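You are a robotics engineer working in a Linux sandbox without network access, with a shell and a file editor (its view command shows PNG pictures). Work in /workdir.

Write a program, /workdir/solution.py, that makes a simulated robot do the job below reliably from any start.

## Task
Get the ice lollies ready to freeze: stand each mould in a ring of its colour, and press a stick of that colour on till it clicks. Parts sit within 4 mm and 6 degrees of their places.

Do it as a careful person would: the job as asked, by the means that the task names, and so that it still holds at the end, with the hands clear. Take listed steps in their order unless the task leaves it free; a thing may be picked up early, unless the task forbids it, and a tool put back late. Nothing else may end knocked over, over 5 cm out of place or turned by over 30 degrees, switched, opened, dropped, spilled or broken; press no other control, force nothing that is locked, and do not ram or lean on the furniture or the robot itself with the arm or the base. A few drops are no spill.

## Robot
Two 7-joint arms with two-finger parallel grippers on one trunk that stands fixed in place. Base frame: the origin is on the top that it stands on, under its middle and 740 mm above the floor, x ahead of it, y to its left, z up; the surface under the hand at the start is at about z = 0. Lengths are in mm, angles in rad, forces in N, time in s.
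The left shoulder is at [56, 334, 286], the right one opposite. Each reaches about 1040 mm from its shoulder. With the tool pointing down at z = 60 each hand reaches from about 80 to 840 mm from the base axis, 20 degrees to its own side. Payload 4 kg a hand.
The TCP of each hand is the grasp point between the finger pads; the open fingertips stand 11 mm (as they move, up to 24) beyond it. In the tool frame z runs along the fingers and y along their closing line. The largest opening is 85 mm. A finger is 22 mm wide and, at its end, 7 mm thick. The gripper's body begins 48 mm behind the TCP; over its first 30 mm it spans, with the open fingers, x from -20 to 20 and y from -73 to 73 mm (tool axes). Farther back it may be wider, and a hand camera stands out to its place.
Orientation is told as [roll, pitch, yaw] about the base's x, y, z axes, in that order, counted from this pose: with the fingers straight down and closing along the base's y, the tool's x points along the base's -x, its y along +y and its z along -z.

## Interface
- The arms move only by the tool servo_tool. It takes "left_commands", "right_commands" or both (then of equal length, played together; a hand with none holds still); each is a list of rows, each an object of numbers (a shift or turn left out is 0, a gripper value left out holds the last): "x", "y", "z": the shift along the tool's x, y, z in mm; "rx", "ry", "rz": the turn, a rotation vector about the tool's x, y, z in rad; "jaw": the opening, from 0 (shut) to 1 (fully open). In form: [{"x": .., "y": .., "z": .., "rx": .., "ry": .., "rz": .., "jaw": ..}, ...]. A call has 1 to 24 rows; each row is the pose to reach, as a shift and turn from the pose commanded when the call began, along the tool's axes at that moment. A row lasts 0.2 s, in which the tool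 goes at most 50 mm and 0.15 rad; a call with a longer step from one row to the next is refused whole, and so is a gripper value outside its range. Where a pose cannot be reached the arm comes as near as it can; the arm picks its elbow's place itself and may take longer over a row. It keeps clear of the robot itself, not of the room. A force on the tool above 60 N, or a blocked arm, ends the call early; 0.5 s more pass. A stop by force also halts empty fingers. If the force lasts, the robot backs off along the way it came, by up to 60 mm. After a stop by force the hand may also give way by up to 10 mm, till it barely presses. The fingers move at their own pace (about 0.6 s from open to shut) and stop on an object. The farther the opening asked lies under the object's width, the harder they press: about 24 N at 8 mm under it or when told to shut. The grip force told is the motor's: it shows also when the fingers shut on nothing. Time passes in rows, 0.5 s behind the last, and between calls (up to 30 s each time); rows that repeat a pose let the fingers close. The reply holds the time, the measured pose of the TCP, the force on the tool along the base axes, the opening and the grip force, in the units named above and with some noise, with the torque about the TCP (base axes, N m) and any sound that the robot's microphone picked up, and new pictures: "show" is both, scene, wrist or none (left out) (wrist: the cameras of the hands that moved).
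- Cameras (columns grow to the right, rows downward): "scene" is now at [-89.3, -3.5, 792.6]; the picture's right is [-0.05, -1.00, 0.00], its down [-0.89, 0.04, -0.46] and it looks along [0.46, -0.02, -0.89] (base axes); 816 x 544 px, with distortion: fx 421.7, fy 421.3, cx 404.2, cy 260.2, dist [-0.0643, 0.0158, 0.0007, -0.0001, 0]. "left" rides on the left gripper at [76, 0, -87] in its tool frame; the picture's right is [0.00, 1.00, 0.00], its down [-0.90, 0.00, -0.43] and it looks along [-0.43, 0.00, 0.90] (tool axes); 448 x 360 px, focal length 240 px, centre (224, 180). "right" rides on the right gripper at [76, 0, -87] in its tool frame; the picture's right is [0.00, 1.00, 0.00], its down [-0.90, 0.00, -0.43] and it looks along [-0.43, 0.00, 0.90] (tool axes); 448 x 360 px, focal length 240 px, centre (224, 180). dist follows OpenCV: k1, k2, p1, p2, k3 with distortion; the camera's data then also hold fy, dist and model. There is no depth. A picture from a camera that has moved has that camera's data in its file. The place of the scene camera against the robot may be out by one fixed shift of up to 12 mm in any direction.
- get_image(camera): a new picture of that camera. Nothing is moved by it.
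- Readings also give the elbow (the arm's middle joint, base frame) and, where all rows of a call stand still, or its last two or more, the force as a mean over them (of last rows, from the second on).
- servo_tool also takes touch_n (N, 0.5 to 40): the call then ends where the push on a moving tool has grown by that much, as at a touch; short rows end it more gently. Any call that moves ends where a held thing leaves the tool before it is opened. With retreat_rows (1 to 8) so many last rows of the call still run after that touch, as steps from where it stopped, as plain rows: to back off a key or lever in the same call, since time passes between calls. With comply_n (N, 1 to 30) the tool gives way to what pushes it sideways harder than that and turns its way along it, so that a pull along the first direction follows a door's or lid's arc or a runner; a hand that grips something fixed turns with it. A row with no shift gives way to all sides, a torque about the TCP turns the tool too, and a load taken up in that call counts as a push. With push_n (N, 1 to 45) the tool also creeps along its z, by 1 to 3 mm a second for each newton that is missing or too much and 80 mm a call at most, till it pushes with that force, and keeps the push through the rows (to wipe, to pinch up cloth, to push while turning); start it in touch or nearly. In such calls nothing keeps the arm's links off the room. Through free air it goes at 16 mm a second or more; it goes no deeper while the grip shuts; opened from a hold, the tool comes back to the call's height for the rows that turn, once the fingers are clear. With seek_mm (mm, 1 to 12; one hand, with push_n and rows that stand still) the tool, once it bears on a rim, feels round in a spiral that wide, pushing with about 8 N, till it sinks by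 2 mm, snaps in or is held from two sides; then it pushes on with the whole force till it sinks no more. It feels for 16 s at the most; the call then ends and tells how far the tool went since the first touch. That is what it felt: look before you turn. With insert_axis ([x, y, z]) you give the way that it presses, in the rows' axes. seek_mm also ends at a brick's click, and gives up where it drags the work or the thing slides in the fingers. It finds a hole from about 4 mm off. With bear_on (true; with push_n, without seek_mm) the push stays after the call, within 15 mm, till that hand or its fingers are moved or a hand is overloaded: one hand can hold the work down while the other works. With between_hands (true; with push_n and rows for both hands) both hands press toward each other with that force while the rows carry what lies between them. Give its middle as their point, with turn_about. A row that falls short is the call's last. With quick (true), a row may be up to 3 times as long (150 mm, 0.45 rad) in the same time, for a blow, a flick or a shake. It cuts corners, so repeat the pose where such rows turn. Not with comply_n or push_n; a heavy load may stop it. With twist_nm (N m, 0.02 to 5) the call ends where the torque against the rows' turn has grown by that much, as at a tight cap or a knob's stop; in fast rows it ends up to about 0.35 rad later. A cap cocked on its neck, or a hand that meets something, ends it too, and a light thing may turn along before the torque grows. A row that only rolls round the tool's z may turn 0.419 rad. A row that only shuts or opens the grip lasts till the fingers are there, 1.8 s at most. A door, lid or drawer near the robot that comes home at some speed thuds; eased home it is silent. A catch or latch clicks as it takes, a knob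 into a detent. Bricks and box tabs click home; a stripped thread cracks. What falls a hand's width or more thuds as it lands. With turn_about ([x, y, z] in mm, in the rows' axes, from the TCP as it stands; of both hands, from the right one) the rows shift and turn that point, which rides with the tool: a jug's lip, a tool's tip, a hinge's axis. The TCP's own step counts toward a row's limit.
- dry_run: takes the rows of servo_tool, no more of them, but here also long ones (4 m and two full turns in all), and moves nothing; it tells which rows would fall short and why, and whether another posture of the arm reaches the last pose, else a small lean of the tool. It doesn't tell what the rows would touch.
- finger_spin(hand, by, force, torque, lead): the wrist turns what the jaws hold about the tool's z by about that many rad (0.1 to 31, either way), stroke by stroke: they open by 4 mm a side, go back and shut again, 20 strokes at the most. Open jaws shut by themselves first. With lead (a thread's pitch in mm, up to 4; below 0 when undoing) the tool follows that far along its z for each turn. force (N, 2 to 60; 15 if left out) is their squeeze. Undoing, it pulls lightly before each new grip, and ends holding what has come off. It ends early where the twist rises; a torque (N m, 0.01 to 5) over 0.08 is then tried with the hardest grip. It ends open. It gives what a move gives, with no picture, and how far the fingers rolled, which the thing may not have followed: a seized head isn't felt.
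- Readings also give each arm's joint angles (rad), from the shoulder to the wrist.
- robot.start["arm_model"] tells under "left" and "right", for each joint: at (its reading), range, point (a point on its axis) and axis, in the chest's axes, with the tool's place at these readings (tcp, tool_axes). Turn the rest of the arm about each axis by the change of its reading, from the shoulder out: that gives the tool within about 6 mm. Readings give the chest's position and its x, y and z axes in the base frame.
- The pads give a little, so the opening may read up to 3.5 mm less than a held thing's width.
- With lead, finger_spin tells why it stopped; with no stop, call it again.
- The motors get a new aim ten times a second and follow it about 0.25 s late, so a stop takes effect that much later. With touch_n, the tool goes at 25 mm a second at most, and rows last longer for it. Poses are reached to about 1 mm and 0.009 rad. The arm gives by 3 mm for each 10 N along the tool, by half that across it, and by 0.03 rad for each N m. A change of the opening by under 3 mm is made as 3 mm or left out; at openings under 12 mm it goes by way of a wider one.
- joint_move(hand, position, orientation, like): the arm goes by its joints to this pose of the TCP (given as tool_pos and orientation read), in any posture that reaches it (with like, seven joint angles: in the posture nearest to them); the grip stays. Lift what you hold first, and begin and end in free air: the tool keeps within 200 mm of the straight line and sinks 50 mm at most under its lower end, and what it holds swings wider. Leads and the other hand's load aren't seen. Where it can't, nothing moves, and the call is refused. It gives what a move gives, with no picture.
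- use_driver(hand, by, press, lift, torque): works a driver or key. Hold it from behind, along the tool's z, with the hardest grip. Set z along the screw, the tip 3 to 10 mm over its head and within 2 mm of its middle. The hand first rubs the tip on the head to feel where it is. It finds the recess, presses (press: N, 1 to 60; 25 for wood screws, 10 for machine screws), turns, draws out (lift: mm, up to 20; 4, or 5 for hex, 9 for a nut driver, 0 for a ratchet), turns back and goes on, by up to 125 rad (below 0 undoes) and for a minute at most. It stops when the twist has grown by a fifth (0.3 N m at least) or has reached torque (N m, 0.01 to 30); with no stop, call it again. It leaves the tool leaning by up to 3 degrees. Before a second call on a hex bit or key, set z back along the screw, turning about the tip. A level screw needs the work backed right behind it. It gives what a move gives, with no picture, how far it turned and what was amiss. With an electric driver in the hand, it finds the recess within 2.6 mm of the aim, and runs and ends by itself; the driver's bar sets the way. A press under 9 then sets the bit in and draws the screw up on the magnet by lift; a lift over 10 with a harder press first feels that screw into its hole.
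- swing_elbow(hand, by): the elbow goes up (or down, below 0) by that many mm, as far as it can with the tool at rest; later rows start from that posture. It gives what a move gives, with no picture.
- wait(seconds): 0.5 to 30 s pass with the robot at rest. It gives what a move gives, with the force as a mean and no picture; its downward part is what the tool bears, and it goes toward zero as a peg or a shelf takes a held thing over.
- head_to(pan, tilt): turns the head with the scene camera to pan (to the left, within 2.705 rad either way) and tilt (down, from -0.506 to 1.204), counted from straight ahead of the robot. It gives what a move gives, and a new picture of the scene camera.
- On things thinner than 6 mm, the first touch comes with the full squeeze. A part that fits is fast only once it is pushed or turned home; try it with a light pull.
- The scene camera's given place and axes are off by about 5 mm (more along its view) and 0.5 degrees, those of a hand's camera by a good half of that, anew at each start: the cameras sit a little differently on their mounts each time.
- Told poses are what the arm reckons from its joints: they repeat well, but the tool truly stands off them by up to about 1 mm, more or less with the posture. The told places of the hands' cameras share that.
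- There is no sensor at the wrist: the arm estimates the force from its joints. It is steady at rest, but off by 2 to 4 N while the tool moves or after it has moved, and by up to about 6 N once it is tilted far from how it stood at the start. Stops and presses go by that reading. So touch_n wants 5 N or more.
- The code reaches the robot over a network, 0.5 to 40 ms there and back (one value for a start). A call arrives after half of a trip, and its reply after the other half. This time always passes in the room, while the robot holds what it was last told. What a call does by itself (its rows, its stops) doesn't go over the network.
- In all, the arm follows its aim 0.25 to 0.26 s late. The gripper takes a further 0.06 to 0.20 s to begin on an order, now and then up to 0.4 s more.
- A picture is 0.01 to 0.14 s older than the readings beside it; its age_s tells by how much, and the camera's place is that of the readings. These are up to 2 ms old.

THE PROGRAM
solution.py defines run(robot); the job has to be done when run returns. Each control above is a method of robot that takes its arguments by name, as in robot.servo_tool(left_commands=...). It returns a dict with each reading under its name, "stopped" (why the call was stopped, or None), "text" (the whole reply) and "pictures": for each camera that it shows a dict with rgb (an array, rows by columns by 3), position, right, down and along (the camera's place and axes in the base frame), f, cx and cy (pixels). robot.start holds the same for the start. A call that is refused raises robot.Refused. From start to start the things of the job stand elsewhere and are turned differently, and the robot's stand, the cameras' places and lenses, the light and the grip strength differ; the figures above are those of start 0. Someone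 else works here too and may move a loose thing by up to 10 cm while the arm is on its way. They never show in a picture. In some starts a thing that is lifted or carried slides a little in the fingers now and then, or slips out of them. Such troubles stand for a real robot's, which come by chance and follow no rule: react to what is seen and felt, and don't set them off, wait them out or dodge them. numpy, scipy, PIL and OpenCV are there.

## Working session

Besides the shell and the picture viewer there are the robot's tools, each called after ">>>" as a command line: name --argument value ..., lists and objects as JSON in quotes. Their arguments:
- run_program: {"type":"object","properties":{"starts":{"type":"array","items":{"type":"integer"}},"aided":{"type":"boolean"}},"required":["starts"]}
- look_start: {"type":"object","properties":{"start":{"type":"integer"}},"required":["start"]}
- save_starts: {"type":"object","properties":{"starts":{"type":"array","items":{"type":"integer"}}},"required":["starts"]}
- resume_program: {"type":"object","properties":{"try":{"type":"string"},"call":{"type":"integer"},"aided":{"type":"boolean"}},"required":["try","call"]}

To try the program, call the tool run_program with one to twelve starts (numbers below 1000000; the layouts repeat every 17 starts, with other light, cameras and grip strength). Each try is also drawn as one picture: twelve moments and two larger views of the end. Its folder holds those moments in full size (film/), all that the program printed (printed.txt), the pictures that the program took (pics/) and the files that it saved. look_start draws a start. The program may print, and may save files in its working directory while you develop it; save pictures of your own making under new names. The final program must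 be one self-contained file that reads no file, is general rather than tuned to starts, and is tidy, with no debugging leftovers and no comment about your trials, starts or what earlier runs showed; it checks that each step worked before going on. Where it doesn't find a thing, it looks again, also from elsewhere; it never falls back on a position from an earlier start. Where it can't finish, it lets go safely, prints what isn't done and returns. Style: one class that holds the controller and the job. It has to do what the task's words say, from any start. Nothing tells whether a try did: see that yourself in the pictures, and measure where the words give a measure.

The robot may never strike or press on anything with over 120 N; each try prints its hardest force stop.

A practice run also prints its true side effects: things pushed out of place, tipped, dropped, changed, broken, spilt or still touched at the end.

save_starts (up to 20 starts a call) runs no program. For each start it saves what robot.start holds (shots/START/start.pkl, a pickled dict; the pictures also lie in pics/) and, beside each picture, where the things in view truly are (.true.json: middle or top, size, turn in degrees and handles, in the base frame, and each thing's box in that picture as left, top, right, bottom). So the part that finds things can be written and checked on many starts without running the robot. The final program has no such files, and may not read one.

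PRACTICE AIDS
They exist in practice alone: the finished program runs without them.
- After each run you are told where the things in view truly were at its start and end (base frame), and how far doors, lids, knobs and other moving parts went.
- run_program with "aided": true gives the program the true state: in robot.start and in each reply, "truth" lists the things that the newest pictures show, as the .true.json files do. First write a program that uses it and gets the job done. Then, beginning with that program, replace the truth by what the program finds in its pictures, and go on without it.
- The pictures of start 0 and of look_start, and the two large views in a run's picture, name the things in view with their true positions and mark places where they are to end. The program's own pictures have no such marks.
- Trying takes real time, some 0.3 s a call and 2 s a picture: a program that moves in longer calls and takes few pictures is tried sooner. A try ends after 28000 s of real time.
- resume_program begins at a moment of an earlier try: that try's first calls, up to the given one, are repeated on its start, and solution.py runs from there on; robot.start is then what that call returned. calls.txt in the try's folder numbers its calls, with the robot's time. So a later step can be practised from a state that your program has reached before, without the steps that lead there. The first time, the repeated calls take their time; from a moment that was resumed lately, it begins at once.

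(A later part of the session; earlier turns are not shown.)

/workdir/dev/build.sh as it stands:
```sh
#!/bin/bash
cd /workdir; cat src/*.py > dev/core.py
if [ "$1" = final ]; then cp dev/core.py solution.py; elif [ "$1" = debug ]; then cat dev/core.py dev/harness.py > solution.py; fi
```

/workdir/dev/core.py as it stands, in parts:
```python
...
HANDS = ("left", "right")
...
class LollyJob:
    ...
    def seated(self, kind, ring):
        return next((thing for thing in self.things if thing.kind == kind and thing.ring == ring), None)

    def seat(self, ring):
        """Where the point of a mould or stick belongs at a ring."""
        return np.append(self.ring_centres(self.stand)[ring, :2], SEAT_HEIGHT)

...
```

```bash
cd /workdir; cat src/60_move.py src/70_job.py
```

```text
    # ------------------------------------------------------------------ motion

    def command(self, control, **arguments):
        try:
            self.state = getattr(self.robot, control)(**arguments)
        except self.robot.Refused as refusal:
            raise RuntimeError(f"{control} was refused: {refusal}") from refusal

    def move(self, hand, p, R, step=35.0, **options):
        """Go straight towards a pose in rows of about step mm; returns how far from it the tool ends."""
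        here, frame = self.pose(hand)
        change = np.append((p - here) @ frame, Rotation.from_matrix(frame.T @ R).as_rotvec())
        count = min(int(max(np.linalg.norm(change[:3]) / step, np.linalg.norm(change[3:]) / 0.12)) + 1, 23)
        rows = [dict(zip(("x", "y", "z", "rx", "ry", "rz"), (change * min(k / count, 1)).tolist()))
                for k in range(1, count + 2)]
        self.command("servo_tool", **{hand + "_commands": rows}, **options)
        return np.linalg.norm(self.pose(hand)[0] - p)

    def go(self, hand, p, R):
        """Go straight to a pose through free air."""
        if self.move(hand, p, R) > 5:
            raise RuntimeError(f"the {hand} hand fell short of its pose")

    def feel(self, hand, p, R):
        """Go slowly towards a pose until the tool bears on something; returns how far above it it stops."""
        for force in (6.0, 8.0, 8.0):
            before = self.pose(hand)[0][2]
            self.move(hand, p, R, step=5.0, touch_n=force)
            height = self.pose(hand)[0][2]
            if not self.state["stopped"] or height - p[2] < 2 or before - height < 2:
                break
        return height - p[2]

    def set_jaws(self, hand, gap):
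        self.command("servo_tool", **{hand + "_commands": [{"jaw": gap / FULL_OPENING}] * 3})

    def rise(self, hand):
        """Go straight up until the hand and its load are above everything on the table."""
        p, R = self.pose(hand)
        balls = self.carried_balls(self.gap(hand), self.grip_of(hand))
        lowest = (p[2] + balls[:, :3] @ R[2] - balls[:, 3] - self.margin(balls[:, 3])).min()
        if lowest < TRAVEL_FLOOR - 3:
            self.move(hand, p + (TRAVEL_FLOOR + 3 - lowest) * self.away(R), R)

    def grip_of(self, hand):
        return self.load.grip if self.load and self.load.hand == hand else None

    def hop(self, hand, start, goal, splits=4):
        """One straight joint move, split until the tool's path is nearly straight too."""
        p, R = self.forward(self.arms[hand], np.linspace(start, goal, 9))[:2]
        bulge = np.linalg.norm(p - np.linspace(p[0], p[-1], 9), axis=1).max()
        if not splits or (bulge < 120 and p[:, 2].min() > p[[0, -1], 2].min() - 30):
            try:
                self.command("joint_move", hand=hand, position=p[-1].tolist(), like=goal.tolist(),
                             orientation=Rotation.from_matrix(R[-1] @ TOOL_DOWN).as_euler("xyz").tolist())
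            except RuntimeError:
                if splits < 2:
                    raise
            else:
                self.check_load()
                if self.state["stopped"] or np.abs(self.joints(hand) - goal).max() > 0.4:
                    raise RuntimeError(f"the {hand} arm did not get to its posture")
                return
        self.hop(hand, start, (start + goal) / 2, splits - 1)
        self.hop(hand, (start + goal) / 2, goal, splits - 1)

    def travel(self, visit):
        """Bring an arm to the top of a visit, once the other arm is out of the way."""
        hand, start, grip = visit.hand, self.joints(visit.hand), self.grip_of(visit.hand)
        balls = self.carried_balls(max(visit.gap, self.gap(hand)), grip)
        stops = self.route(hand, start, visit.top, balls, grip)
        if stops is None:
            raise RuntimeError(f"the {hand} arm has no free way")
        legs = list(zip([start] + stops, stops))
        postures = np.vstack([np.linspace(a, b, int(np.abs(b - a).max() / 0.15) + 2) for a, b in legs] + [visit.path])
        centres, radii = self.body(hand, postures, balls)
        swept = centres.reshape(-1, 3), np.tile(radii, len(postures))
        if self.apart(*self.arm_balls(OTHER[hand]), *swept) < 1:
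            self.park(OTHER[hand], swept)
        for a, b in legs:
            if np.abs(b - a).max() > 0.01:
                self.hop(hand, a, b)

    def park(self, hand, swept=None):
        """Rest an arm high beside its shoulder, out of the head's view and clear of swept balls."""
        arm, start = self.arms[hand], self.joints(hand)
        signs, others = np.sign(arm.axes.sum(1)), self.arm_balls(OTHER[hand])
        bearing, lean = self.grid(np.radians(np.arange(-20, 161, 15)), (0.0, -0.3, -0.55))
        zero = np.zeros(len(lean))
        rests = signs * np.column_stack([bearing * np.sign(arm.points[0, 1]), lean, zero, zero + 1.45, zero,
                                         zero + 1.6, zero + np.clip(start[6] * signs[6], -2.5, 2.5)])
        balls = self.hand_balls(self.gap(hand))
        clearance = self.arm_clearance(hand, rests, balls, TRAVEL_FLOOR, others=others)
        if swept is not None:
            clearance = np.minimum(clearance, self.apart(*self.body(hand, rests, balls), *swept))
        cost = 3 * np.abs(bearing - 0.5) - 2 * lean + self.crowding(clearance)
        for k in [k for k in np.argsort(cost) if clearance[k] > 0.6][:6]:
            stops = self.route(hand, start, rests[k], balls, others=others)
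            if stops is not None:
                for a, b in zip([start] + stops, stops):
                    if np.abs(b - a).max() > 0.1:
                        self.hop(hand, a, b)
                return
        raise RuntimeError(f"the {hand} arm has no place to rest")

    def hover(self, hands, spot, height, yaws=np.arange(12) * np.pi / 6):
        """Bring one of the hands to a height over a spot, with its camera looking at it; returns the hand."""
        yaw, tilt = self.grid(yaws, (0.0, 0.3, -0.3, 0.6))
        R = self.turn(yaw[:, None] * UP) @ self.turn(tilt[:, None] * [0, 1, 0]) @ TOOL_DOWN
        p = np.array([spot[0], spot[1], STAND_SIZE[2]]) - (height - STAND_SIZE[2]) * R[:, :, 2]
        visit = next(self.cheapest(self.visits(hand, p, R, 15 * np.abs(tilt), self.joints(hand), self.gap(hand), lift=0)
                                   for hand in hands), None)
        if visit is None:
            raise RuntimeError("no hand can look at the spot")
        self.travel(visit)
        return visit.hand

    # ------------------------------------------------------------------ getting one's bearings

    def find_furniture(self):
        """Find the leaflet, the wall and the stand, moving the arms and the head if they are not in view."""
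        view = self.make_view("scene", self.robot.start["pictures"]["scene"])
        pan, tilt = self.state["head pan, tilt"]
        for swing in (0.0, 0.45, -0.45, None):
            if self.leaflet is None:
                self.find_leaflet(view)
            if self.stand is None:
                self.stand = self.find_stand([view])
            if self.stand is not None:
                self.read_ring_colours(view)
                if all(np.count_nonzero(self.ring_colours == colour) == 2 for colour in COLOURS):
                    return
                self.stand = None
            if swing is not None:
                for hand in HANDS:
                    self.park(hand)
                self.command("head_to", pan=pan + swing, tilt=tilt)
                view = self.take_view("scene")
        raise RuntimeError("the stand was not found")

    def fit_mount(self, views, spread, stand_spread):
        """Fit a camera's place on its mount, together with the stand, to views of the rings."""
        def outlines(x):
            for view in views:
                self.mount(view, x[3:])
            return [part for view in views for part in self.ring_outlines(view, x[:3])]

        for view in views:
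            self.mark_known(view)
        start = np.append(self.stand, np.zeros(6))
        values, support = self.fit(outlines, start, np.concatenate([stand_spread, np.repeat(spread, 3)]), 12.0)
        if support < 0.5 * sum(usable.sum() for *_, usable in outlines(values)):
            return False
        self.stand, self.correction[views[0].camera] = values[:3], values[3:]
        return True

    def calibrate(self, hand):
        """Find how a hand's camera truly sits, by looking at the stand from three sides."""
        self.hover([hand], self.stand, 290.0)
        views = [self.take_view(hand)]
        stand = self.find_stand(views)
        if stand is not None:
            self.stand = stand
            self.read_ring_colours(views[0])
        for height in (190.0, 230.0):
            ahead = -self.pose(hand)[1][:, 0]
            if len(views) == 1:
                spin = 1.4 * np.sign(self.joints(hand)[6] * self.arms[hand].axes[6, 2])
            self.hover([hand], self.stand, height, np.arctan2(ahead[1], ahead[0]) + spin * np.array([1.0, 1.15]))
            views.append(self.take_view(hand))
        if not self.fit_mount(views, (4.0, 0.007), (10.0, 10.0, 0.1)):
            raise RuntimeError(f"the {hand} camera's views of the stand do not agree")

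    def get_bearings(self):
        self.find_furniture()
        for hand in HANDS:
            for _ in range(3):
                if self.attempt(self.calibrate, hand):
                    break
        for hand in HANDS:
            self.attempt(self.park, hand)
        view = self.take_view("scene")
        self.fit_mount([view], (8.0, 0.008), (0.1, 0.1, 0.001))
        self.mount(view, self.correction["scene"])
        self.find_leaflet(view)
        self.look("scene")

    def search(self):
        """Look with a hand at the place on the table that is most in doubt."""
        extra = [thing for thing in self.loose() if self.surplus(thing.kind, thing.colour) > 0 and not thing.failures]
        if extra:
            suspect = max(extra, key=lambda thing: thing.grain / thing.quality ** 2)
            suspect.failures += 1
            spot = suspect.p
        else:
            on_table = ((np.abs(self.cells - [410, 0]) < [470, 680]).all(1) & (self.before_wall(self.cells) > 30)
                        & (self.to_cylinders(np.pad(self.cells, ((0, 0), (0, 1))), self.fixed_cylinders()) > 20))
            doubt = cv2.GaussianBlur((self.doubt * on_table).reshape(PLAN_CELLS), (0, 0), 8).ravel()
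            spot = self.cells[(doubt * on_table).argmax()]
        try:
            hand = self.hover(HANDS, spot, 250.0)
            self.look(hand)
            self.look("scene")
        finally:
            self.doubt[self.near(spot, 130)] *= 0.02

    # ------------------------------------------------------------------ the job

    def aim(self, visit, p, u, grip, ignore):
        """Correct a visit for a thing that is, or belongs, at (p, u), and line the hand up over it."""
        hand = visit.hand
        p, R = (part[0] for part in self.tool_poses(grip, p, u, visit.R[:, 1]))
        if np.linalg.norm(p - visit.p) > 30 or Rotation.from_matrix(R @ visit.R.T).magnitude() > 0.4:
            raise RuntimeError("the hand's goal has moved")
        height = self.pose(hand)[0][2] - p[2]
        _, clearance = self.sweep(hand, self.joints(hand)[None], p[None], R[None], np.linspace(height, 0, 6),
                                  self.hand_balls(visit.gap), ignore)
        if clearance[0] < TIGHT / 2:
            raise RuntimeError("the way down is not free")
        visit.p, visit.R = p, R
        self.go(hand, p + height * self.away(R), R)

    def take(self, pick):
        """Take a thing, looking at it from above and again from close by."""
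        hand, thing, kind = pick.hand, pick.thing, pick.thing.kind
        thing.failures += 1
        self.set_jaws(hand, pick.gap)
        self.travel(pick)
        for height in (50.0, None):
            if self.look(hand) is not thing.view or thing.kind != kind:
                if thing.failures > 3:
                    self.forget(thing)
                raise RuntimeError(f"the {thing.colour} {thing.kind} is not where it was")
            self.aim(pick, thing.p, thing.u, pick.grip, thing)
            if height:
                self.go(hand, pick.p + height * self.away(pick.R), pick.R)
        if self.feel(hand, pick.p, pick.R) > 3:
            raise RuntimeError(f"the hand met something on its way to the {thing.colour} {thing.kind}")
        self.set_jaws(hand, 28.0 if kind == "mould" else 0.0)
        self.load = SimpleNamespace(hand=hand, thing=thing, grip=pick.grip, pick=pick, tries=0)
        self.check_load()
        self.move(hand, pick.p + LIFT * self.away(pick.R), pick.R)
        self.check_load()
        thing.failures -= 1

    def mouth(self, view, ring):
        """The middle of the mouth of the mould in a ring, as a view shows it."""
        mould = self.seated("mould", ring)
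        self.mark_known(view, but=mould)
        fitted = self.refit(view, mould, 5.0)
        if fitted.quality < 0.4 or np.linalg.norm(fitted.p - mould.p) > 5:
            return mould.p
        return fitted.p

    def place(self):
        """Carry the load to a ring of its colour and put it in."""
        hand, thing = self.load.hand, self.load.thing
        self.load.tries += 1
        self.refit_grip(self.take_view(hand))
        start, grip = self.joints(hand), self.load.grip
        placing = self.first_reachable(self.placings(hand, thing, grip, start), start, grip)
        if (placing.cost if placing else np.inf) > self.regrip_cost(thing, grip):
            laying = self.first_reachable(self.layings(hand, grip), start, grip)
            if laying:
                self.set_down(laying)
                return
        thing.failures += 1
        if placing is None:
            raise RuntimeError(f"the {thing.colour} {thing.kind} cannot be brought to a ring")
        self.travel(placing)
        for height in (72.0, None):
            view = self.look(hand)
            self.refit_grip(view)
            goal = self.seat(placing.ring) if thing.kind == "mould" else self.mouth(view, placing.ring)
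            self.aim(placing, goal, UP, self.load.grip, thing)
            if height:
                self.go(hand, placing.p + height * UP, placing.R)
            self.check_load()
        if thing.kind == "mould":
            self.insert_mould(placing)
        else:
            self.insert_stick(placing)
        self.set_jaws(hand, placing.gap)
        self.load = None
        thing.ring, thing.p, thing.u, thing.failures = placing.ring, self.seat(placing.ring), UP, 0
        self.rise(hand)
        self.look("scene")

    def insert_mould(self, placing):
        short = self.feel(placing.hand, placing.p - 8 * UP, placing.R) - 8
        self.check_load()
        if short > 12:
            raise RuntimeError("the mould does not go into its ring")

    def heard_click(self):
        return any(line.startswith("heard") and ("snap" in line or "click" in line)
                   for line in self.state["text"].splitlines())

    def insert_stick(self, placing):
        hand, stick = placing.hand, self.load.thing
        self.move(hand, placing.p - 8 * UP, placing.R, step=5.0, touch_n=7.0)
        stick.clicked = self.heard_click()
        self.check_load()
        if self.pose(hand)[0][2] - placing.p[2] > 4.5:
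            raise RuntimeError("the stick does not go into its mould")
        self.push(hand, placing.p, placing.R, stick, (15.0, 28.0))

    def push(self, hand, p, R, stick, forces):
        """Press down past a pose, harder each time, until the stick clicks."""
        for force in forces:
            if not stick.clicked:
                self.move(hand, p - (4 + 0.4 * force) * UP, R, step=1.5, touch_n=force)
                stick.clicked = self.heard_click()

    def press(self, stick):
        """Press a seated stick home from above with the shut fingertips."""
        stick.failures += 1
        R = self.turn(np.arange(12)[:, None] * np.pi / 6 * UP) @ TOOL_DOWN
        p = np.tile(stick.p + (SOLID["stick"][-1][2] + self.fingertip(0.0)) * UP, (len(R), 1))
        visit = next(self.cheapest(self.visits(hand, p, R, np.zeros(len(R)), self.joints(hand), 0.0, stick, 50.0)
                                   for hand in HANDS), None)
        if visit is None:
            raise RuntimeError(f"no hand can press the {stick.colour} stick")
        self.set_jaws(visit.hand, 0.0)
        self.travel(visit)
        self.look(visit.hand)
        p = np.append(stick.p[:2], visit.p[2])
        self.go(visit.hand, p + 10 * UP, visit.R)
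        self.push(visit.hand, p, visit.R, stick, (20.0, 35.0, 40.0))
        stick.clicked = True
        self.go(visit.hand, p + 50 * UP, visit.R)

    def set_down(self, visit):
        """Let go of the load where a visit rests it on the table or the holder."""
        hand, thing, grip = self.load.hand, self.load.thing, self.load.grip
        self.travel(visit)
        self.go(hand, visit.p + 70 * self.away(visit.R), visit.R)
        self.feel(hand, visit.p - UP, visit.R)
        self.check_load()
        self.set_jaws(hand, visit.gap)
        self.load = None
        thing.p, thing.u = visit.p + visit.R @ grip.p, visit.R @ grip.u
        thing.failures += 1
        self.rise(hand)

    def inspect(self):
        """Look at the stand from above; whatever is not seen in its place counts as not done."""
        view = self.look(self.hover(HANDS, self.stand, 280.0))

    def undone(self):
        jobs = []
        for ring, colour in enumerate(self.ring_colours):
            stick = self.seated("stick", ring)
            if not self.seated("mould", ring):
                jobs.append(f"one {colour} ring has no mould")
            elif not stick or not stick.clicked:
                jobs.append(f"one {colour} mould has no stick clicked on")
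        return jobs

    def attempt(self, step, *arguments):
        """Run a step; if it fails, say why, bring the hands up and return False."""
        try:
            step(*arguments)
            return True
        except RuntimeError as trouble:
            print(f"{step.__name__}: {trouble}")
        for hand in HANDS:
            if not self.grip_of(hand) and self.state[hand + "_grasp_force"] > 5:
                self.set_jaws(hand, min(self.gap(hand) + 22, FULL_OPENING))
            self.rise(hand)
        return False

    def next_pick(self):
        for kind in KINDS:
            pick = self.choose([thing for thing in self.loose() if thing.kind == kind and thing.failures < 7
                                and self.open_rings(kind, thing.colour)])
            if pick:
                return pick
        return None

    def work(self):
        """Do whatever is next until nothing is left to do or to try."""
        searches = 0
        for _ in range(120):
            unpressed = [thing for thing in self.things if thing.kind == "stick" and thing.ring is not None
                         and not thing.clicked and thing.failures < 3]
            if self.load and self.load.tries < 4:
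                self.attempt(self.place)
            elif self.load:
                self.attempt(self.set_down, self.load.pick)
            elif unpressed:
                self.attempt(self.press, unpressed[0])
            elif not self.undone():
                self.attempt(self.inspect)
                if not self.undone():
                    return
            elif searches < 8 and any(self.surplus(kind, colour) < 0 for kind in KINDS for colour in COLOURS):
                searches += 1
                self.attempt(self.search)
            elif pick := self.next_pick():
                self.attempt(self.take, pick)
            elif searches < 30:
                searches += 1
                self.attempt(self.search)
            else:
                return

    def run(self):
        if self.attempt(self.get_bearings):
            self.work()
        if self.load:
            self.attempt(self.set_down, self.load.pick)
        for hand in HANDS:
            self.attempt(self.park, hand)
        for job in self.undone() if self.stand is not None else ["nothing was put into the stand"]:
            print("Not done:", job)


def run(robot):
    LollyJob(robot).run()
```

```bash
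cd /workdir; cat dev/fake.py; cat dev/probe_lib.py; cat dev/test_shots.py | head -80; ls runs/004_start0; head -c 2500 runs/004_start0/printed.txt; ls shots/3 shots/3/pics; head -c 2500 shots/3/pics/*scene.true.json
```

```text
"""Kinematic stand-in for the robot, with the true things, to test planning alone."""
import sys; sys.path.insert(0,'dev')
from core import *; import pickle, time, copy
from colstat import truth
from test_shots import true_pose
class Refused(Exception): pass
class Fake:
    Refused=Refused
    def __init__(s,start): s.start=start; s.j=None; s.q={h:np.array(start[h+'_joint angles']) for h in HANDS}; s.gap={h:85. for h in HANDS}; s.t=0; s.hops=0
    def reply(s,**k):
        r={'stopped':None,'text':'heard: snap','t':s.t}
        for h in HANDS:
            p,R=s.j.forward(s.j.arms[h],s.q[h][None])[:2]
            r[h+'_tool_pos']=p[0]; r[h+'_orientation']=Rotation.from_matrix(R[0]@TOOL_DOWN).as_euler('xyz'); r[h+'_joint angles']=s.q[h]; r[h+'_finger_gap']=s.gap[h]; r[h+'_grasp_force']=0
        r.update(k); return r
    def joint_move(s,hand,position,orientation,like):
        s.t+=.5+3*np.abs(s.q[hand]-like).max(); s.q[hand]=np.array(like); s.hops+=1; return s.reply()
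    def servo_tool(s,touch_n=None,**k):
        (key,rows),=k.items(); h=key.split('_')[0]; arm=s.j.arms[h]
        p,R=(a[0] for a in s.j.forward(arm,s.q[h][None])[:2]); s.t+=.5+.2*len(rows)
        for r in rows:
            if 'jaw' in r: s.gap[h]={28:38.,0:GRIP_WIDTH[s.j.part]}.get(round(r['jaw']*85),r['jaw']*85); continue
            q,ok=s.j.follow(arm,s.q[h][None],(p+R@[r['x'],r['y'],r['z']])[None],(R@s.j.turn([r['rx'],r['ry'],r['rz']]))[None],4)
            if ok[0]: s.q[h]=q[0]
        return s.reply()
class Job(LollyJob):
    verbose=False
    def look(s,c):
        v=object()
        for t in s.things: t.view=v
        return v
    def take_view(s,c): return None
    def refit_grip(s,v): pass
    def mouth(s,v,ring): return s.seat(ring)
    def plan_view(s,*a):
        if not s.things: return super().plan_view(*a)
        ok=(s.cells[:,0]>-60)&(np.abs(s.cells[:,1])<600)&(s.before_wall(s.cells)>0)
        return np.where(ok,-1,1).reshape(PLAN_CELLS).astype(np.float32)
    def set_down(s,v):
        s.relaid+=1
        if s.verbose: print('  ',s.note,'-> laid at',v.p.round(),'cost %.1f'%v.cost)
        super().set_down(v)
    relaid=0; part='handle'; least=9
    def search(s): s.nsearch+=1
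    def take(s,pick):
        s.part=pick.grip.part
        s.note='%s %s %s %s b%d gap %.0f roll %.2f cl %.1f cost %.1f'%(pick.hand[0],pick.thing.colour,s.part,pick.thing.p.round(),round(np.degrees(np.arctan2(pick.grip.u[0],-pick.grip.u[2]))),pick.gap,pick.R[2,1],pick.clearance,pick.cost); s.least=min(s.least,pick.clearance); s.worst=max(s.worst,pick.cost)
        super().take(pick)
    def insert_mould(s,pl):
        s.worst=max(s.worst,pl.cost)
        if s.verbose: print('  ',s.note,'-> ring',pl.ring,'cost %.1f'%pl.cost,'t %.0f'%s.robot.t,'cpu %.0f'%(time.time()-s.t0))
        super().insert_mould(pl)
    def insert_stick(s,pl): s.insert_mould(pl); s.load.thing.clicked=True
def setup(i):
    s=pickle.load(open(f'shots/{i}/start.pkl','rb')); f=Fake(s); j=Job(f); f.j=j; j.nsearch=0; j.worst=0; j.t0=time.time()
    v=j.make_view('scene',s['pictures']['scene']); j.find_leaflet(v); j.stand=j.find_stand([v]); j.read_ring_colours(v)
    T={}
    for k in range(i%17,77,17):
        for t in truth(k): T[(t['name'],tuple(t['centre']))]=t
    for t in T.values():
        n=t['name']; c=t['centre']
        if n=='lolly stand': y=np.radians(t['yaw']); j.stand=np.array([c[0],c[1],y+np.pi*round((j.stand[2]-y)/np.pi)])
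        elif n=='stick holder': j.holder=np.array([c[0],c[1],np.radians(t['yaw'])])
        elif n[-5:] in KINDS:
            p,u=true_pose(t)
            if not any(np.linalg.norm(p-o.p)<15 for o in j.things): j.things.append(SimpleNamespace(kind=n[-5:],colour=n.split()[0],p=p,u=u,ring=None,clicked=False,failures=0,grain=1,quality=1,view=None))
    return j
def play(j,tag):
    for h in HANDS: j.attempt(j.park,h)
    j.work()
    for h in HANDS: j.attempt(j.park,h)
    print(tag,'n',len(j.things),'undone',j.undone(),[(t.kind,t.p.round(),t.u.round(2)) for t in j.loose()],'relaid',j.relaid,'least %.2f'%j.least,'sim %.0f hops %d worst %.0f cpu %.0f'%(j.robot.t,j.robot.hops,j.worst,time.time()-j.t0),flush=True)
if __name__=='__main__':
    Job.verbose='-v' in sys.argv
    for i in [int(a) for a in sys.argv[1:] if a!='-v']: play(setup(i),i)
import numpy as np, pickle, time, os
from scipy.spatial.transform import Rotation as Rot
R0=np.diag([-1.,1.,-1.])
def pose(r,h):
    return np.array(r[h+'_tool_pos'],float), Rot.from_euler('xyz',r[h+'_orientation']).as_matrix()@R0
def down(yaw,pitch=0.):
    return Rot.from_euler('xyz',[0,pitch,yaw]).as_matrix()@R0
class P:
    def __init__(s,robot):
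        s.r=robot; s.last=robot.start; s.cmd={h:pose(s.last,h) for h in('left','right')}; s.log=[]
    def note(s,tag,r):
        s.last=r; s.log.append((tag,r))
    def save(s): pickle.dump(s.log,open('log.pkl','wb'))
    def go(s,h,p,R=None,jaw=None,step=40,tag='',hold=0,**kw):
        p0,Ra=s.cmd[h]; R=Ra if R is None else R; p=np.array(p,float)
        d=Ra.T@(p-p0); w=Rot.from_matrix(Ra.T@R).as_rotvec()
        n=int(max(1,np.ceil(np.linalg.norm(d)/step),np.ceil(np.linalg.norm(w)/0.14)))
        if n+hold>24:
            s.go(h,(p0+p)/2,Ra@Rot.from_rotvec(w/2).as_matrix(),jaw,step); return s.go(h,p,R,jaw,step,tag,hold,**kw)
        rows=[]
        for i in list(range(1,n+1))+[n]*hold:
            a=d*i/n; b=w*i/n
            row=dict(x=a[0],y=a[1],z=a[2],rx=b[0],ry=b[1],rz=b[2])
            if jaw is not None: row['jaw']=jaw
            rows.append({k:float(v) for k,v in row.items()})
        t=time.time()
        r=s.r.servo_tool(**{h+'_commands':rows},**kw); s.note(tag,r)
        pm,Rm=pose(r,h)
        s.cmd[h]=(p,R) if not r['stopped'] else (pm,Rm)
        print(tag,h,'t',r['t'],'aim',p.round(1),'err',(pm-p).round(1),Rot.from_matrix(Rm@R.T).as_rotvec().round(3),'F',r[h+'_ft_force'],'gap',r[h+'_finger_gap'],r[h+'_grasp_force'],'stop',r['stopped'],'q',r[h+'_joint angles'],'real %.1f'%(time.time()-t))
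        return r
import sys; sys.path.insert(0,'dev')
from core import *; import pickle, time
from colstat import truth
def true_pose(t):
    c=np.array(t['centre']); tilt=np.radians(t['tilt']); yaw=np.radians(t['yaw'])
    u=np.array([-np.cos(yaw)*np.sin(tilt),-np.sin(yaw)*np.sin(tilt),np.cos(tilt)])
    return (c+u*(40 if 'mould' in t['name'] else 11.5)),u
def draw(j,v,things):
    im=v.rgb[:,:,::-1].astype(np.uint8).copy(); im[v.robot]=im[v.robot]*0.6+np.array([100,0,0])
    im=cv2.resize(im,None,fx=2,fy=2,interpolation=cv2.INTER_CUBIC)
    def pts(P,col):
        for x,y in j.project(v,P.reshape(-1,3)):
            if 0<=x<v.shape[1] and 0<=y<v.shape[0]: cv2.circle(im,(int(2*x+1),int(2*y+1)),1,col,-1)
    def box(b,col):
        c,A,h=b; t=np.linspace(-1,1,40)
        for k in range(3):
            for a in(-1,1):
                for bb in(-1,1):
                    L=np.zeros((40,3)); L[:,k]=t; L[:,(k+1)%3]=a; L[:,(k+2)%3]=bb; pts(c+(L*h)@A.T,col)
    for t in things:
        P,N,o=j.outline(v,OPAQUE[t.kind],t.p,t.u,2.); pts(P[o],(0,0,255))
        x,y=j.project(v,t.p); cv2.putText(im,'%s %.2f'%(t.kind[0],getattr(t,'quality',0)),(int(2*x+20),int(2*y-20)),0,.5,(0,0,0),1)
    if j.stand is not None: pts(j.outline(v,OPAQUE['ring'],j.ring_centres(j.stand),np.tile(UP,(6,1)))[0],(255,0,0))
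    if j.holder is not None: box(j.box(j.holder,HOLDER_SIZE),(255,0,0))
    if j.leaflet is not None: box(j.leaflet_box(),(255,0,255))
    if j.wall is not None: pts(np.array([*j.wall[:2],0])+np.linspace(-900,900,200)[:,None]*j.heading(j.wall[2]+np.pi/2),(0,0,255))
    return im
if __name__=='__main__':
  for i in map(int,sys.argv[1:]):
    t0=time.time(); s=pickle.load(open(f'shots/{i}/start.pkl','rb')); j=LollyJob(SimpleNamespace(start=s)); T=truth(i); N={t['name']:t for t in T}
    V=[j.make_view(c,s['pictures'][c]) for c in('scene','left','right')]
    j.find_leaflet(V[0]); ok=j.find_stand(V[:1]); hs=j.find_holder(V); t1=time.time()
    lf=N['leaflet']; a=np.radians(lf['yaw']+90); e=np.array(lf['centre'][:2])-96.5*np.array([np.cos(a),np.sin(a)])
    ang=lambda a,b,m:((np.degrees(a)-b+m/2)%m-m/2)
    out='%d leaf %s %.0f wall %.0f@%.0f stand %s %.0f holder %s %.0f %.2f'%(i,(j.leaflet[:2]-e).round(),ang(j.leaflet[2],lf['yaw']+90,360),j.wall[:2]@j.heading(j.wall[2])[:2],np.degrees(j.wall[2]),(j.stand[:2]-N['lolly stand']['centre'][:2]).round(),ang(j.stand[2],N['lolly stand']['yaw'],180),None if j.holder is None else (j.holder[:2]-N['stick holder']['centre'][:2]).round(),0 if j.holder is None else ang(j.holder[2],N['stick holder']['yaw'],180),hs)
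    ims=[]; hit=set()
    for v in V:
        j.mark_known(v); j.stand,_=j.fit(lambda x:j.ring_outlines(v,x),j.stand,(10,10,.1),12); j.mark_known(v)
        F=j.detect(v); ims.append(draw(j,v,F)); out+=' | %s %d'%(v.camera[0],len(F))
        for f in F:
            c=[(np.linalg.norm(true_pose(t)[0]-f.p),np.degrees(np.arccos(min(1,true_pose(t)[1]@f.u))),k) for k,t in enumerate(T) if t['name']==f.colour+' lolly '+f.kind]
            d,an,k=min(c) if c else (999,0,0)
            if d>30 or an>12: out+=' BAD(%s %s %s d%.0f a%.0f q%.2f s%.2f)'%(f.colour,f.kind,f.p.round(),d,an,f.quality,f.sight)
            else: hit.add(k)
    out+=' miss '+','.join(t['name'][0]+t['name'][-5:]+str([int(x) for x in t['centre'][:2]]) for k,t in enumerate(T) if k not in hit and t['name'][-5:] in('mould','stick'))
    print(out,'t %.1f %.1f'%(t1-t0,time.time()-t1),flush=True)
    cv2.imwrite(f'/tmp/det{i}.png',ims[0]); cv2.imwrite(f'/tmp/detw{i}.png',np.hstack(ims[1:]))
calls.txt
film
film.png
pics
printed.txt
solution.py
JM park 7.222471948991121e-16 [ 0.51 -0.06  0.71  1.77  0.04  1.42  2.83]
 left t 4.7 aim [351. 415. 200.] err [ 0.  -0.5 -0.8] [-0.004 -0.    -0.002] F [1.2, -0.6, 1.0] gap 59.2 0.0 stop None q [-1.335, 0.675, -1.602, 2.077, 0.733, 1.199, 2.548] real 0.8
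 left t 6.1 aim [351. 415.  75.] err [-0.1 -0.4 -0.6] [-0.     0.002 -0.002] F [1.0, 0.3, 1.4] gap 59.2 0.1 stop None q [-1.098, 0.826, -1.229, 2.264, 1.087, 0.897, 2.278] real 0.7
 left t 7.8 aim [351. 415.  75.] err [-0.1 -0.4 -0.4] [-0.002  0.002 -0.002] F [0.7, 0.3, 1.7] gap 38.0 24.0 stop None q [-1.098, 0.826, -1.23, 2.264, 1.087, 0.897, 2.278] real 1.3
 left t 9.1 aim [351. 415. 180.] err [-0.3 -0.5  0.4] [-0.002  0.002 -0.   ] F [0.8, 0.6, 0.3] gap 38.0 24.1 stop None q [-1.304, 0.679, -1.539, 2.114, 0.763, 1.138, 2.529] real 0.9
 left t 11.8 aim [315.  12. 180.] err [-0.2 -0.6 -0.2] [0.002 0.    0.   ] F [0.6, 0.7, -0.5] gap 38.0 23.9 stop None q [0.182, 0.642, -1.11, 1.806, 0.644, 1.11, 1.618] real 2.0
 left t 12.9 aim [315.  12.  90.] err [-1.1 -0.5  0.1] [ 0.    -0.    -0.002] F [-0.1, -0.4, 1.7] gap 38.0 23.7 stop None q [0.279, 0.766, -0.955, 1.925, 0.813, 0.895, 1.482] real 1.2
mould_in left t 14.2 aim [315.  12.  70.] err [-0.6 -0.9  9.6] [-0.002  0.002 -0.002] F [0.4, 0.0, 3.0] gap 38.0 23.9 stop stopped in row 1 (left hand): the force on the tool changed by as much as was asked; the commanded pose now lies on the row's line, as far along as the tool got q [0.291, 0.784, -0.934, 1.932, 0.834, 0.871, 1.466] real 1.0
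 left t 15.7 aim [314.4  11.1  79.6] err [0.  0.1 0. ] [0. 0. 0.] F [0.6, 0.2, 2.6] gap 55.2 0.0 stop None q [0.291, 0.784, -0.934, 1.932, 0.834, 0.871, 1.466] real 0.9
 left t 17.0 aim [314.4  11.1 199.6] err [-0.2  0.9  0.5] [-0.002 -0.002  0.001] F [-0.1, 0.0, 0.8] gap 55.2 0.0 stop None q [0.162, 0.607, -1.127, 1.778, 0.602, 1.148, 1.655] real 0.7
 left t 18.1 aim [218.  44. 200.] err [ 0.1  0.9 -0.5] [-0.001 -0.007  0.001] F [0.5, -0.5, 1.8] gap 60.0 0.0 stop None q [0.138, 0.438, -1.236, 2.019, 0.494, 1.023, 1.524] real 0.8
 left t 19.4 aim [218.  44.  75.] err [-0.2  0.6 -0.2] [0. 0. 0.] F [0.1, -0.4, 2.4] gap 60.0 0.0 stop None q [0.428, 0.644, -0.89, 2.197, 0.833, 0.682, 1.225] real 0.7
 left t 20.9 aim [218.  44.  75.] err [-0.2  0.6 -0.1] [0. 0. 0.] F [0.6, -0.5, 2.3] gap 38.0 23.6 stop None q [0.428, 0.644, -0.89, 2.197, 0.833, 0.682, 1.225] real 1.0
 left t 22.0 aim [218.  44. 180.] err [0.3 0.5 0.8] [-0.     0.002  0.   ] F [-0.1, 0.0, 0.6] gap 38.0 24.1 stop Noneshots/3:
pics
start.pkl

shots/3/pics:
000_left.json
000_left.png
000_left.true.json
000_right.json
000_right.png
000_right.true.json
000_scene.json
000_scene.png
000_scene.true.json
{"time_s": 0.0, "things": [{"name": "lolly stand", "centre": [300.0, 50.0, 25.0], "size": [220.0, 144.0, 50.0], "yaw": -90.0, "tilt": 0, "foot_top_z": [0.0, 50.0], "box": [362, 190, 462, 262]}, {"name": "green lolly mould", "centre": [417.0, 151.0, 40.0], "size": [39.0, 39.0, 80.0], "yaw": 91.0, "tilt": 0, "foot_top_z": [0.0, 80.0], "box": [370, 161, 386, 190]}, {"name": "purple lolly mould", "centre": [154.0, 334.0, 40.0], "size": [39.0, 39.0, 80.0], "yaw": -30.0, "tilt": 0, "foot_top_z": [0.0, 80.0], "box": [268, 249, 292, 275]}, {"name": "orange lolly mould", "centre": [238.0, 357.0, 40.0], "size": [39.0, 39.0, 80.0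], "yaw": -178.0, "tilt": 0, "foot_top_z": [0.0, 80.0], "box": [268, 215, 293, 242]}, {"name": "orange lolly mould", "centre": [154.0, 137.0, 40.0], "size": [39.0, 39.0, 80.0], "yaw": -119.0, "tilt": 0, "foot_top_z": [0.0, 80.0], "box": [355, 260, 374, 285]}, {"name": "green lolly mould", "centre": [424.0, 229.0, 40.0], "size": [39.0, 39.0, 80.0], "yaw": -44.0, "tilt": 0, "foot_top_z": [0.0, 80.0], "box": [340, 156, 358, 184]}, {"name": "purple lolly mould", "centre": [353.0, 288.0, 40.0], "size": [39.0, 39.0, 80.0], "yaw": 25.0, "tilt": 0, "foot_top_z": [0.0, 80.0], "box": [309, 176, 330, 205]}, {"name": "green lolly stick", "centre": [433.0, -81.0, 23.0], "size": [46.0, 46.0, 97.0], "yaw": -112.0, "tilt": 90, "foot_top_z": [0.0, 46.0], "box": [453, 176, 487, 196]}, {"name": "purple lolly stick", "centre": [531.0, -152.0, 23.0], "size": [46.0, 46.0, 97.0], "yaw": -143.0, "tilt": 90, "foot_top_z": [0.0, 46.0], "box": [488, 146, 511, 173]}, {"name": "orange lolly stick", "centre": [253.0, -151.0, 56.0], "size": [46.0, 46.0, 97.0], "yaw": -88.0, "tilt": 0, "foot_top_z": [7.0, 104.0], "box": [489, 236, 510, 256]}, {"name": "orange lolly stick", "centre": [101.0, -157.0, 23.0], "size": [46.0, 46.0, 97.0], "yaw": -142.0, "tilt": 90, "foot_top_z": [0.0, 46.0], "box": [479, 299, 508, 337]}, {"name": "green lolly stick", "centre": [473.0, -346.0, 23.0], "size": [46.0, 46.0, 97.0], "yaw": -149.0, "tilt": 90, "foot_top_z": [0.0, 46.0], "box": [561, 171, 583, 202]}, {"name": "purple lolly stick", "centre": [256.0, -215.0, 56.0], "size": [46.0, 46.0, 97.0], "yaw": -88.0, "tilt": 0, "foot_top_z": [7.0, 104.0], "box": [518, 239, 539, 258]}, {"name": "leaflet", "centre": [607.0, 134.0, 133.0], "size": [420.0, 193.0, 265.0], "yaw": -84.0, "tilt": 0, "foot_top_z": [0.0, 265.0], "box": [302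, 29, 484, 161]}, {"name": "stick holder", "centre": [291.0, -214.0, 30
```

```bash
cd /workdir; cat > dev/harness.py <<'EOF'


# ======================================================================= debug harness (never in the final file)
import pickle, time, traceback, functools


def _true_pose(t):
    c = np.array(t['centre']); tilt = np.radians(t['tilt']); yaw = np.radians(t['yaw'])
    u = np.array([-np.cos(yaw) * np.sin(tilt), -np.sin(yaw) * np.sin(tilt), np.cos(tilt)])
    return (c + u * (40 if 'mould' in t['name'] else 11.5)), u


def _f(v, n=1):
    return '[' + ' '.join(('%.' + str(n) + 'f') % x for x in np.ravel(v)) + ']'


class Spy:
    def __init__(s, robot):
        s.robot = robot; s.start = robot.start; s.Refused = robot.Refused; s.n = 0; s.log = []; s.truth = robot.start.get('truth'); s.pics = 0; s.t = 0

    def __getattr__(s, name):
        def call(**k):
            s.n += 1
            try:
                r = getattr(s.robot, name)(**k)
            except s.Refused as e:
                print('    #%d %s REFUSED %s' % (s.n, name, e)); raise
            if r.get('truth'): s.truth = r['truth']
            s.t = r.get('t', s.t)
            s.log.append((s.n, name, k, {a: b for a, b in r.items() if a != 'pictures'}))
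            extra = [l for l in r['text'].splitlines() if l.startswith(('heard', 'seek', 'note', 'went'))]
            if name == 'get_image':
                s.pics += 1
            elif r.get('stopped') or extra or k.get('touch_n') or k.get('push_n') or any('jaw' in row for h in HANDS for row in k.get(h + '_commands', [])):
                h = k.get('hand') or ('left' if 'left_commands' in k else 'right')
                print('    #%d t%.0f %s %s %s p%s F%s gap %.1f/%.0f %s %s' % (s.n, s.t, name, h[0], {a: b for a, b in k.items() if 'commands' not in a and a not in ('like', 'position', 'orientation', 'hand')},
                      _f(r[h + '_tool_pos']), _f(r[h + '_ft_force']), r[h + '_finger_gap'], r[h + '_grasp_force'], (r.get('stopped') or '')[:110], extra or ''))
            return r
        return call


class Debug(LollyJob):
    def vs(s, thing, p=None):
        T = [t for t in s.robot.truth or [] if t['name'] == thing.colour + ' lolly ' + thing.kind]
        p = thing.p if p is None else p
        if not T: return ''
        tp, tu = min(map(_true_pose, T), key=lambda x: np.linalg.norm(x[0] - p))
        return 'ERR %s %.1fdeg' % (_f(p - tp), np.degrees(np.arccos(min(1, tu @ thing.u))))

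    def desc(s, t):
        return '%s %s p%s u%s q%.2f g%.1f f%d %s' % (t.colour, t.kind, _f(t.p, 0), _f(t.u, 2), t.quality, t.grain, t.failures, s.vs(t))

    def stand_vs(s):
        T = [t for t in s.robot.truth or [] if t['name'] == 'lolly stand']
        if not T or s.stand is None: return ''
        return 'standERR %s %.1f' % (_f(s.stand[:2] - T[0]['centre'][:2]), (np.degrees(s.stand[2]) - T[0]['yaw'] + 90) % 180 - 90)

    def attempt(s, step, *a):
        print('== #%d t%.0f %s' % (s.robot.n, s.robot.t, step.__name__), [x for x in a if isinstance(x, str)] or '')
        return super().attempt(step, *a)

    def fit_mount(s, views, *a):
        ok = super().fit_mount(views, *a); c = s.correction[views[0].camera]
        print('  mount', views[0].camera, ok, _f(c[:3]), _f(c[3:] * 1000), 'stand', _f(s.stand, 2), s.stand_vs())
        return ok

    def get_bearings(s):
        super().get_bearings()
        print('  holder', s.holder, 'leaflet', s.leaflet, 'wall', s.wall, s.ring_colours)
        for t in s.things: print('  ', s.desc(t))

    def look(s, camera):
        before = list(s.things); old = s.stand.copy()
        v = super().look(camera)
        for t in s.things:
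            if not any(t is o for o in before) and before: print('  #%d %s NEW' % (s.robot.n, camera), s.desc(t))
        for t in before:
            if not any(t is o for o in s.things): print('  #%d %s GONE' % (s.robot.n, camera), s.desc(t))
        if np.linalg.norm(s.stand[:2] - old[:2]) > 1.5: print('  #%d %s stand moved %s' % (s.robot.n, camera, _f(s.stand - old, 2)), s.stand_vs())
        return v

    def take(s, pick):
        g = pick.grip
        print('  pick', pick.hand, g.part, 'b%.0f gap %.0f roll %.2f cl %.1f cost %.1f' % (np.degrees(np.arctan2(g.u[0], -g.u[2])), pick.gap, pick.R[2, 1], pick.clearance, pick.cost), s.desc(pick.thing))
        super().take(pick)

    def aim(s, visit, p, u, grip, ignore, *a, **k):
        if s.load:
            m = s.seated('mould', visit.ring) if hasattr(visit, 'ring') else None
            print('  #%d aim ring %s goal%s seat%s' % (s.robot.n, getattr(visit, 'ring', None), _f(p), _f(p - s.seat(visit.ring))), s.vs(m, p) if m else '', s.stand_vs())
        else:
            print('  #%d aim' % s.robot.n, s.desc(ignore))
        return super().aim(visit, p, u, grip, ignore, *a, **k)

    def refit_grip(s, view):
        g = s.load.grip; p0, u0 = g.p.copy(), g.u.copy(); t = s.load.thing; before = s.vs(t)
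        r = super().refit_grip(view)
        if s.load:
            print('  #%d grip %s dp%s du %.1fdeg  before %s after %s' % (s.robot.n, r, _f(g.p - p0), np.degrees(np.arctan2(g.u[0], -g.u[2]) - np.arctan2(u0[0], -u0[2])), before, s.vs(t)))
        return r


def run(robot):
    spy = Spy(robot); t0 = time.time()
    try:
        Debug(spy).run()
    except Exception:
        print(traceback.format_exc())
    print('END t %.0f calls %d pics %d real %.0f cpu %.0f' % (spy.t, spy.n, spy.pics, time.time() - t0, time.process_time()))
    pickle.dump(spy.log, open('log.pkl', 'wb'))
EOF
dev/build.sh debug; python -c "import solution"; cat runs/004_start0/calls.txt | head; ls runs/004_start0/pics | head
```

```text
1 3.0 s joint_move
2 4.7 s servo_tool
3 6.1 s servo_tool
4 7.8 s servo_tool
5 9.1 s servo_tool
6 11.8 s servo_tool
7 12.9 s servo_tool
8 14.2 s servo_tool
9 15.7 s servo_tool
10 17.0 s servo_tool
000_left.json
000_left.png
000_right.json
000_right.png
000_scene.json
000_scene.png
033_right.json
033_right.png
036_right.json
036_right.png
```

>>> run_program --starts '[0]' --aided true

```text
start 0: the program ran to its end; ended at 204 s after 131 calls; force stops 0; side effects: lo mould4 is still touched; picture: runs/008_start0/film.png
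truly, at the start (base frame, mm): lolly stand middle [350.0, 12.0, 25.0], turned -90.0 degrees; green lolly mould middle [535.0, 195.0, 40.0], turned 37.0 degrees; purple lolly mould middle [351.0, 415.0, 40.0], turned 127.0 degrees; orange lolly mould middle [428.0, 201.0, 40.0], turned -106.0 degrees; orange lolly mould middle [198.0, 207.0, 40.0], turned -14.0 degrees; green lolly mould middle [218.0, 44.0, 40.0], turned -37.0 degrees; purple lolly mould middle [493.0, 96.0, 40.0], turned 120.0 degrees; green lolly stick middle [220.0, -306.0, 23.0], turned -69.0 degrees; purple lolly stick middle [473.0, -303.0, 23.0], turned 2.0 degrees; orange lolly stick middle [166.0, 114.0, 23.0], turned 4.0 degrees; orange lolly stick middle [494.0, -205.0, 23.0], turned -167.0 degrees; green lolly stick middle [371.0, -447.0, 23.0], turned 13.0 degrees; purple lolly stick middle [199.0, -137.0, 23.0], turned -156.0 degrees; stick holder middle [340.0, -270.0, 30.0], turned -90.0 degrees; leaflet middle [697.0, -34.0, 133.0], turned -88.0 degrees
truly, at the end (base frame, mm): lolly stand middle [350.0, 12.0, 25.0], turned -90.0 degrees; green lolly mould middle [530.0, 74.0, 16.0], turned -162.0 degrees; purple lolly mould middle [351.0, 415.0, 40.0], turned 127.0 degrees; orange lolly mould middle [428.0, 201.0, 40.0], turned -106.0 degrees; orange lolly mould middle [198.0, 207.0, 40.0], turned -14.0 degrees; green lolly mould middle [368.0, 471.0, 400.0], turned 70.0 degrees; purple lolly mould middle [384.0, -57.0, 45.0], turned 112.0 degrees; green lolly stick middle [220.0, -306.0, 23.0], turned -69.0 degrees; purple lolly stick middle [473.0, -303.0, 23.0], turned 2.0 degrees; orange lolly stick middle [166.0, 114.0, 23.0], turned 4.0 degrees; orange lolly stick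 middle [494.0, -205.0, 23.0], turned -167.0 degrees; green lolly stick middle [371.0, -447.0, 23.0], turned 13.0 degrees; purple lolly stick middle [199.0, -137.0, 23.0], turned -156.0 degrees; stick holder middle [340.0, -270.0, 30.0], turned -90.0 degrees
set_down 
set_down: the left arm has no free way
== #129 t178 set_down 
set_down: the left arm has no free way
== #129 t178 set_down 
set_down: the left arm has no free way
== #129 t178 set_down 
set_down: the left arm has no free way
== #129 t178 set_down 
set_down: the left arm has no free way
== #129 t178 set_down 
set_down: the left arm has no free way
== #129 t178 set_down 
set_down: the left arm has no free way
== #129 t178 set_down 
set_down: the left arm has no free way
== #129 t178 set_down 
set_down: the left arm has no free way
== #129 t178 set_down 
set_down: the left arm has no free way
== #129 t178 set_down 
set_down: the left arm has no free way
== #129 t178 set_down 
set_down: the left arm has no free way
== #129 t178 set_down 
set_down: the left arm has no free way
== #129 t178 set_down 
set_down: the left arm has no free way
== #129 t178 set_down 
set_down: the left arm has no free way
== #129 t178 set_down 
set_down: the left arm has no free way
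== #129 t178 set_down 
set_down: the left arm has no free way
== #129 t178 set_down 
set_down: the left arm has no free way
== #129 t178 set_down 
set_down: the left arm has no free way
== #129 t178 set_down 
set_down: the left arm has no free way
== #129 t178 set_down 
set_down: the left arm has no free way
== #129 t178 set_down 
set_down: the left arm has no free way
== #129 t178 set_down 
set_down: the left arm has no free way
== #129 t178 set_down 
set_down: the left arm has no free way
== #129 t178 set_down 
set_down: the left arm has no free way
== #129 t178 set_down 
set_down: the left arm has no free way
== #129 t178 set_down 
set_down: the left arm has no free way
== #129 t178 set_down 
set_down: the left arm has no free way
== #129 t178 set_down 
set_down: the left arm has no free way
== #129 t178 set_down 
set_down: the left arm has no free way
== #129 t178 set_down 
set_down: the left arm has no free way
== #129 t178 set_down 
set_down: the left arm has no free way
== #129 t178 set_down 
set_down: the left arm has no free way
== #129 t178 set_down 
set_down: the left arm has no free way
== #129 t178 set_down 
set_down: the left arm has no free way
== #129 t178 park ['left']
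== #130 t200 park ['right']
Not done: one purple mould has no stick clicked on
Not done: one green ring has no mould
Not done: one orange ring has no mould
Not done: one orange ring has no mould
Not done: one purple ring has no mould
Not done: one green ring has no mould
END t 204 calls 131 pics 47 real 198 cpu 38
```

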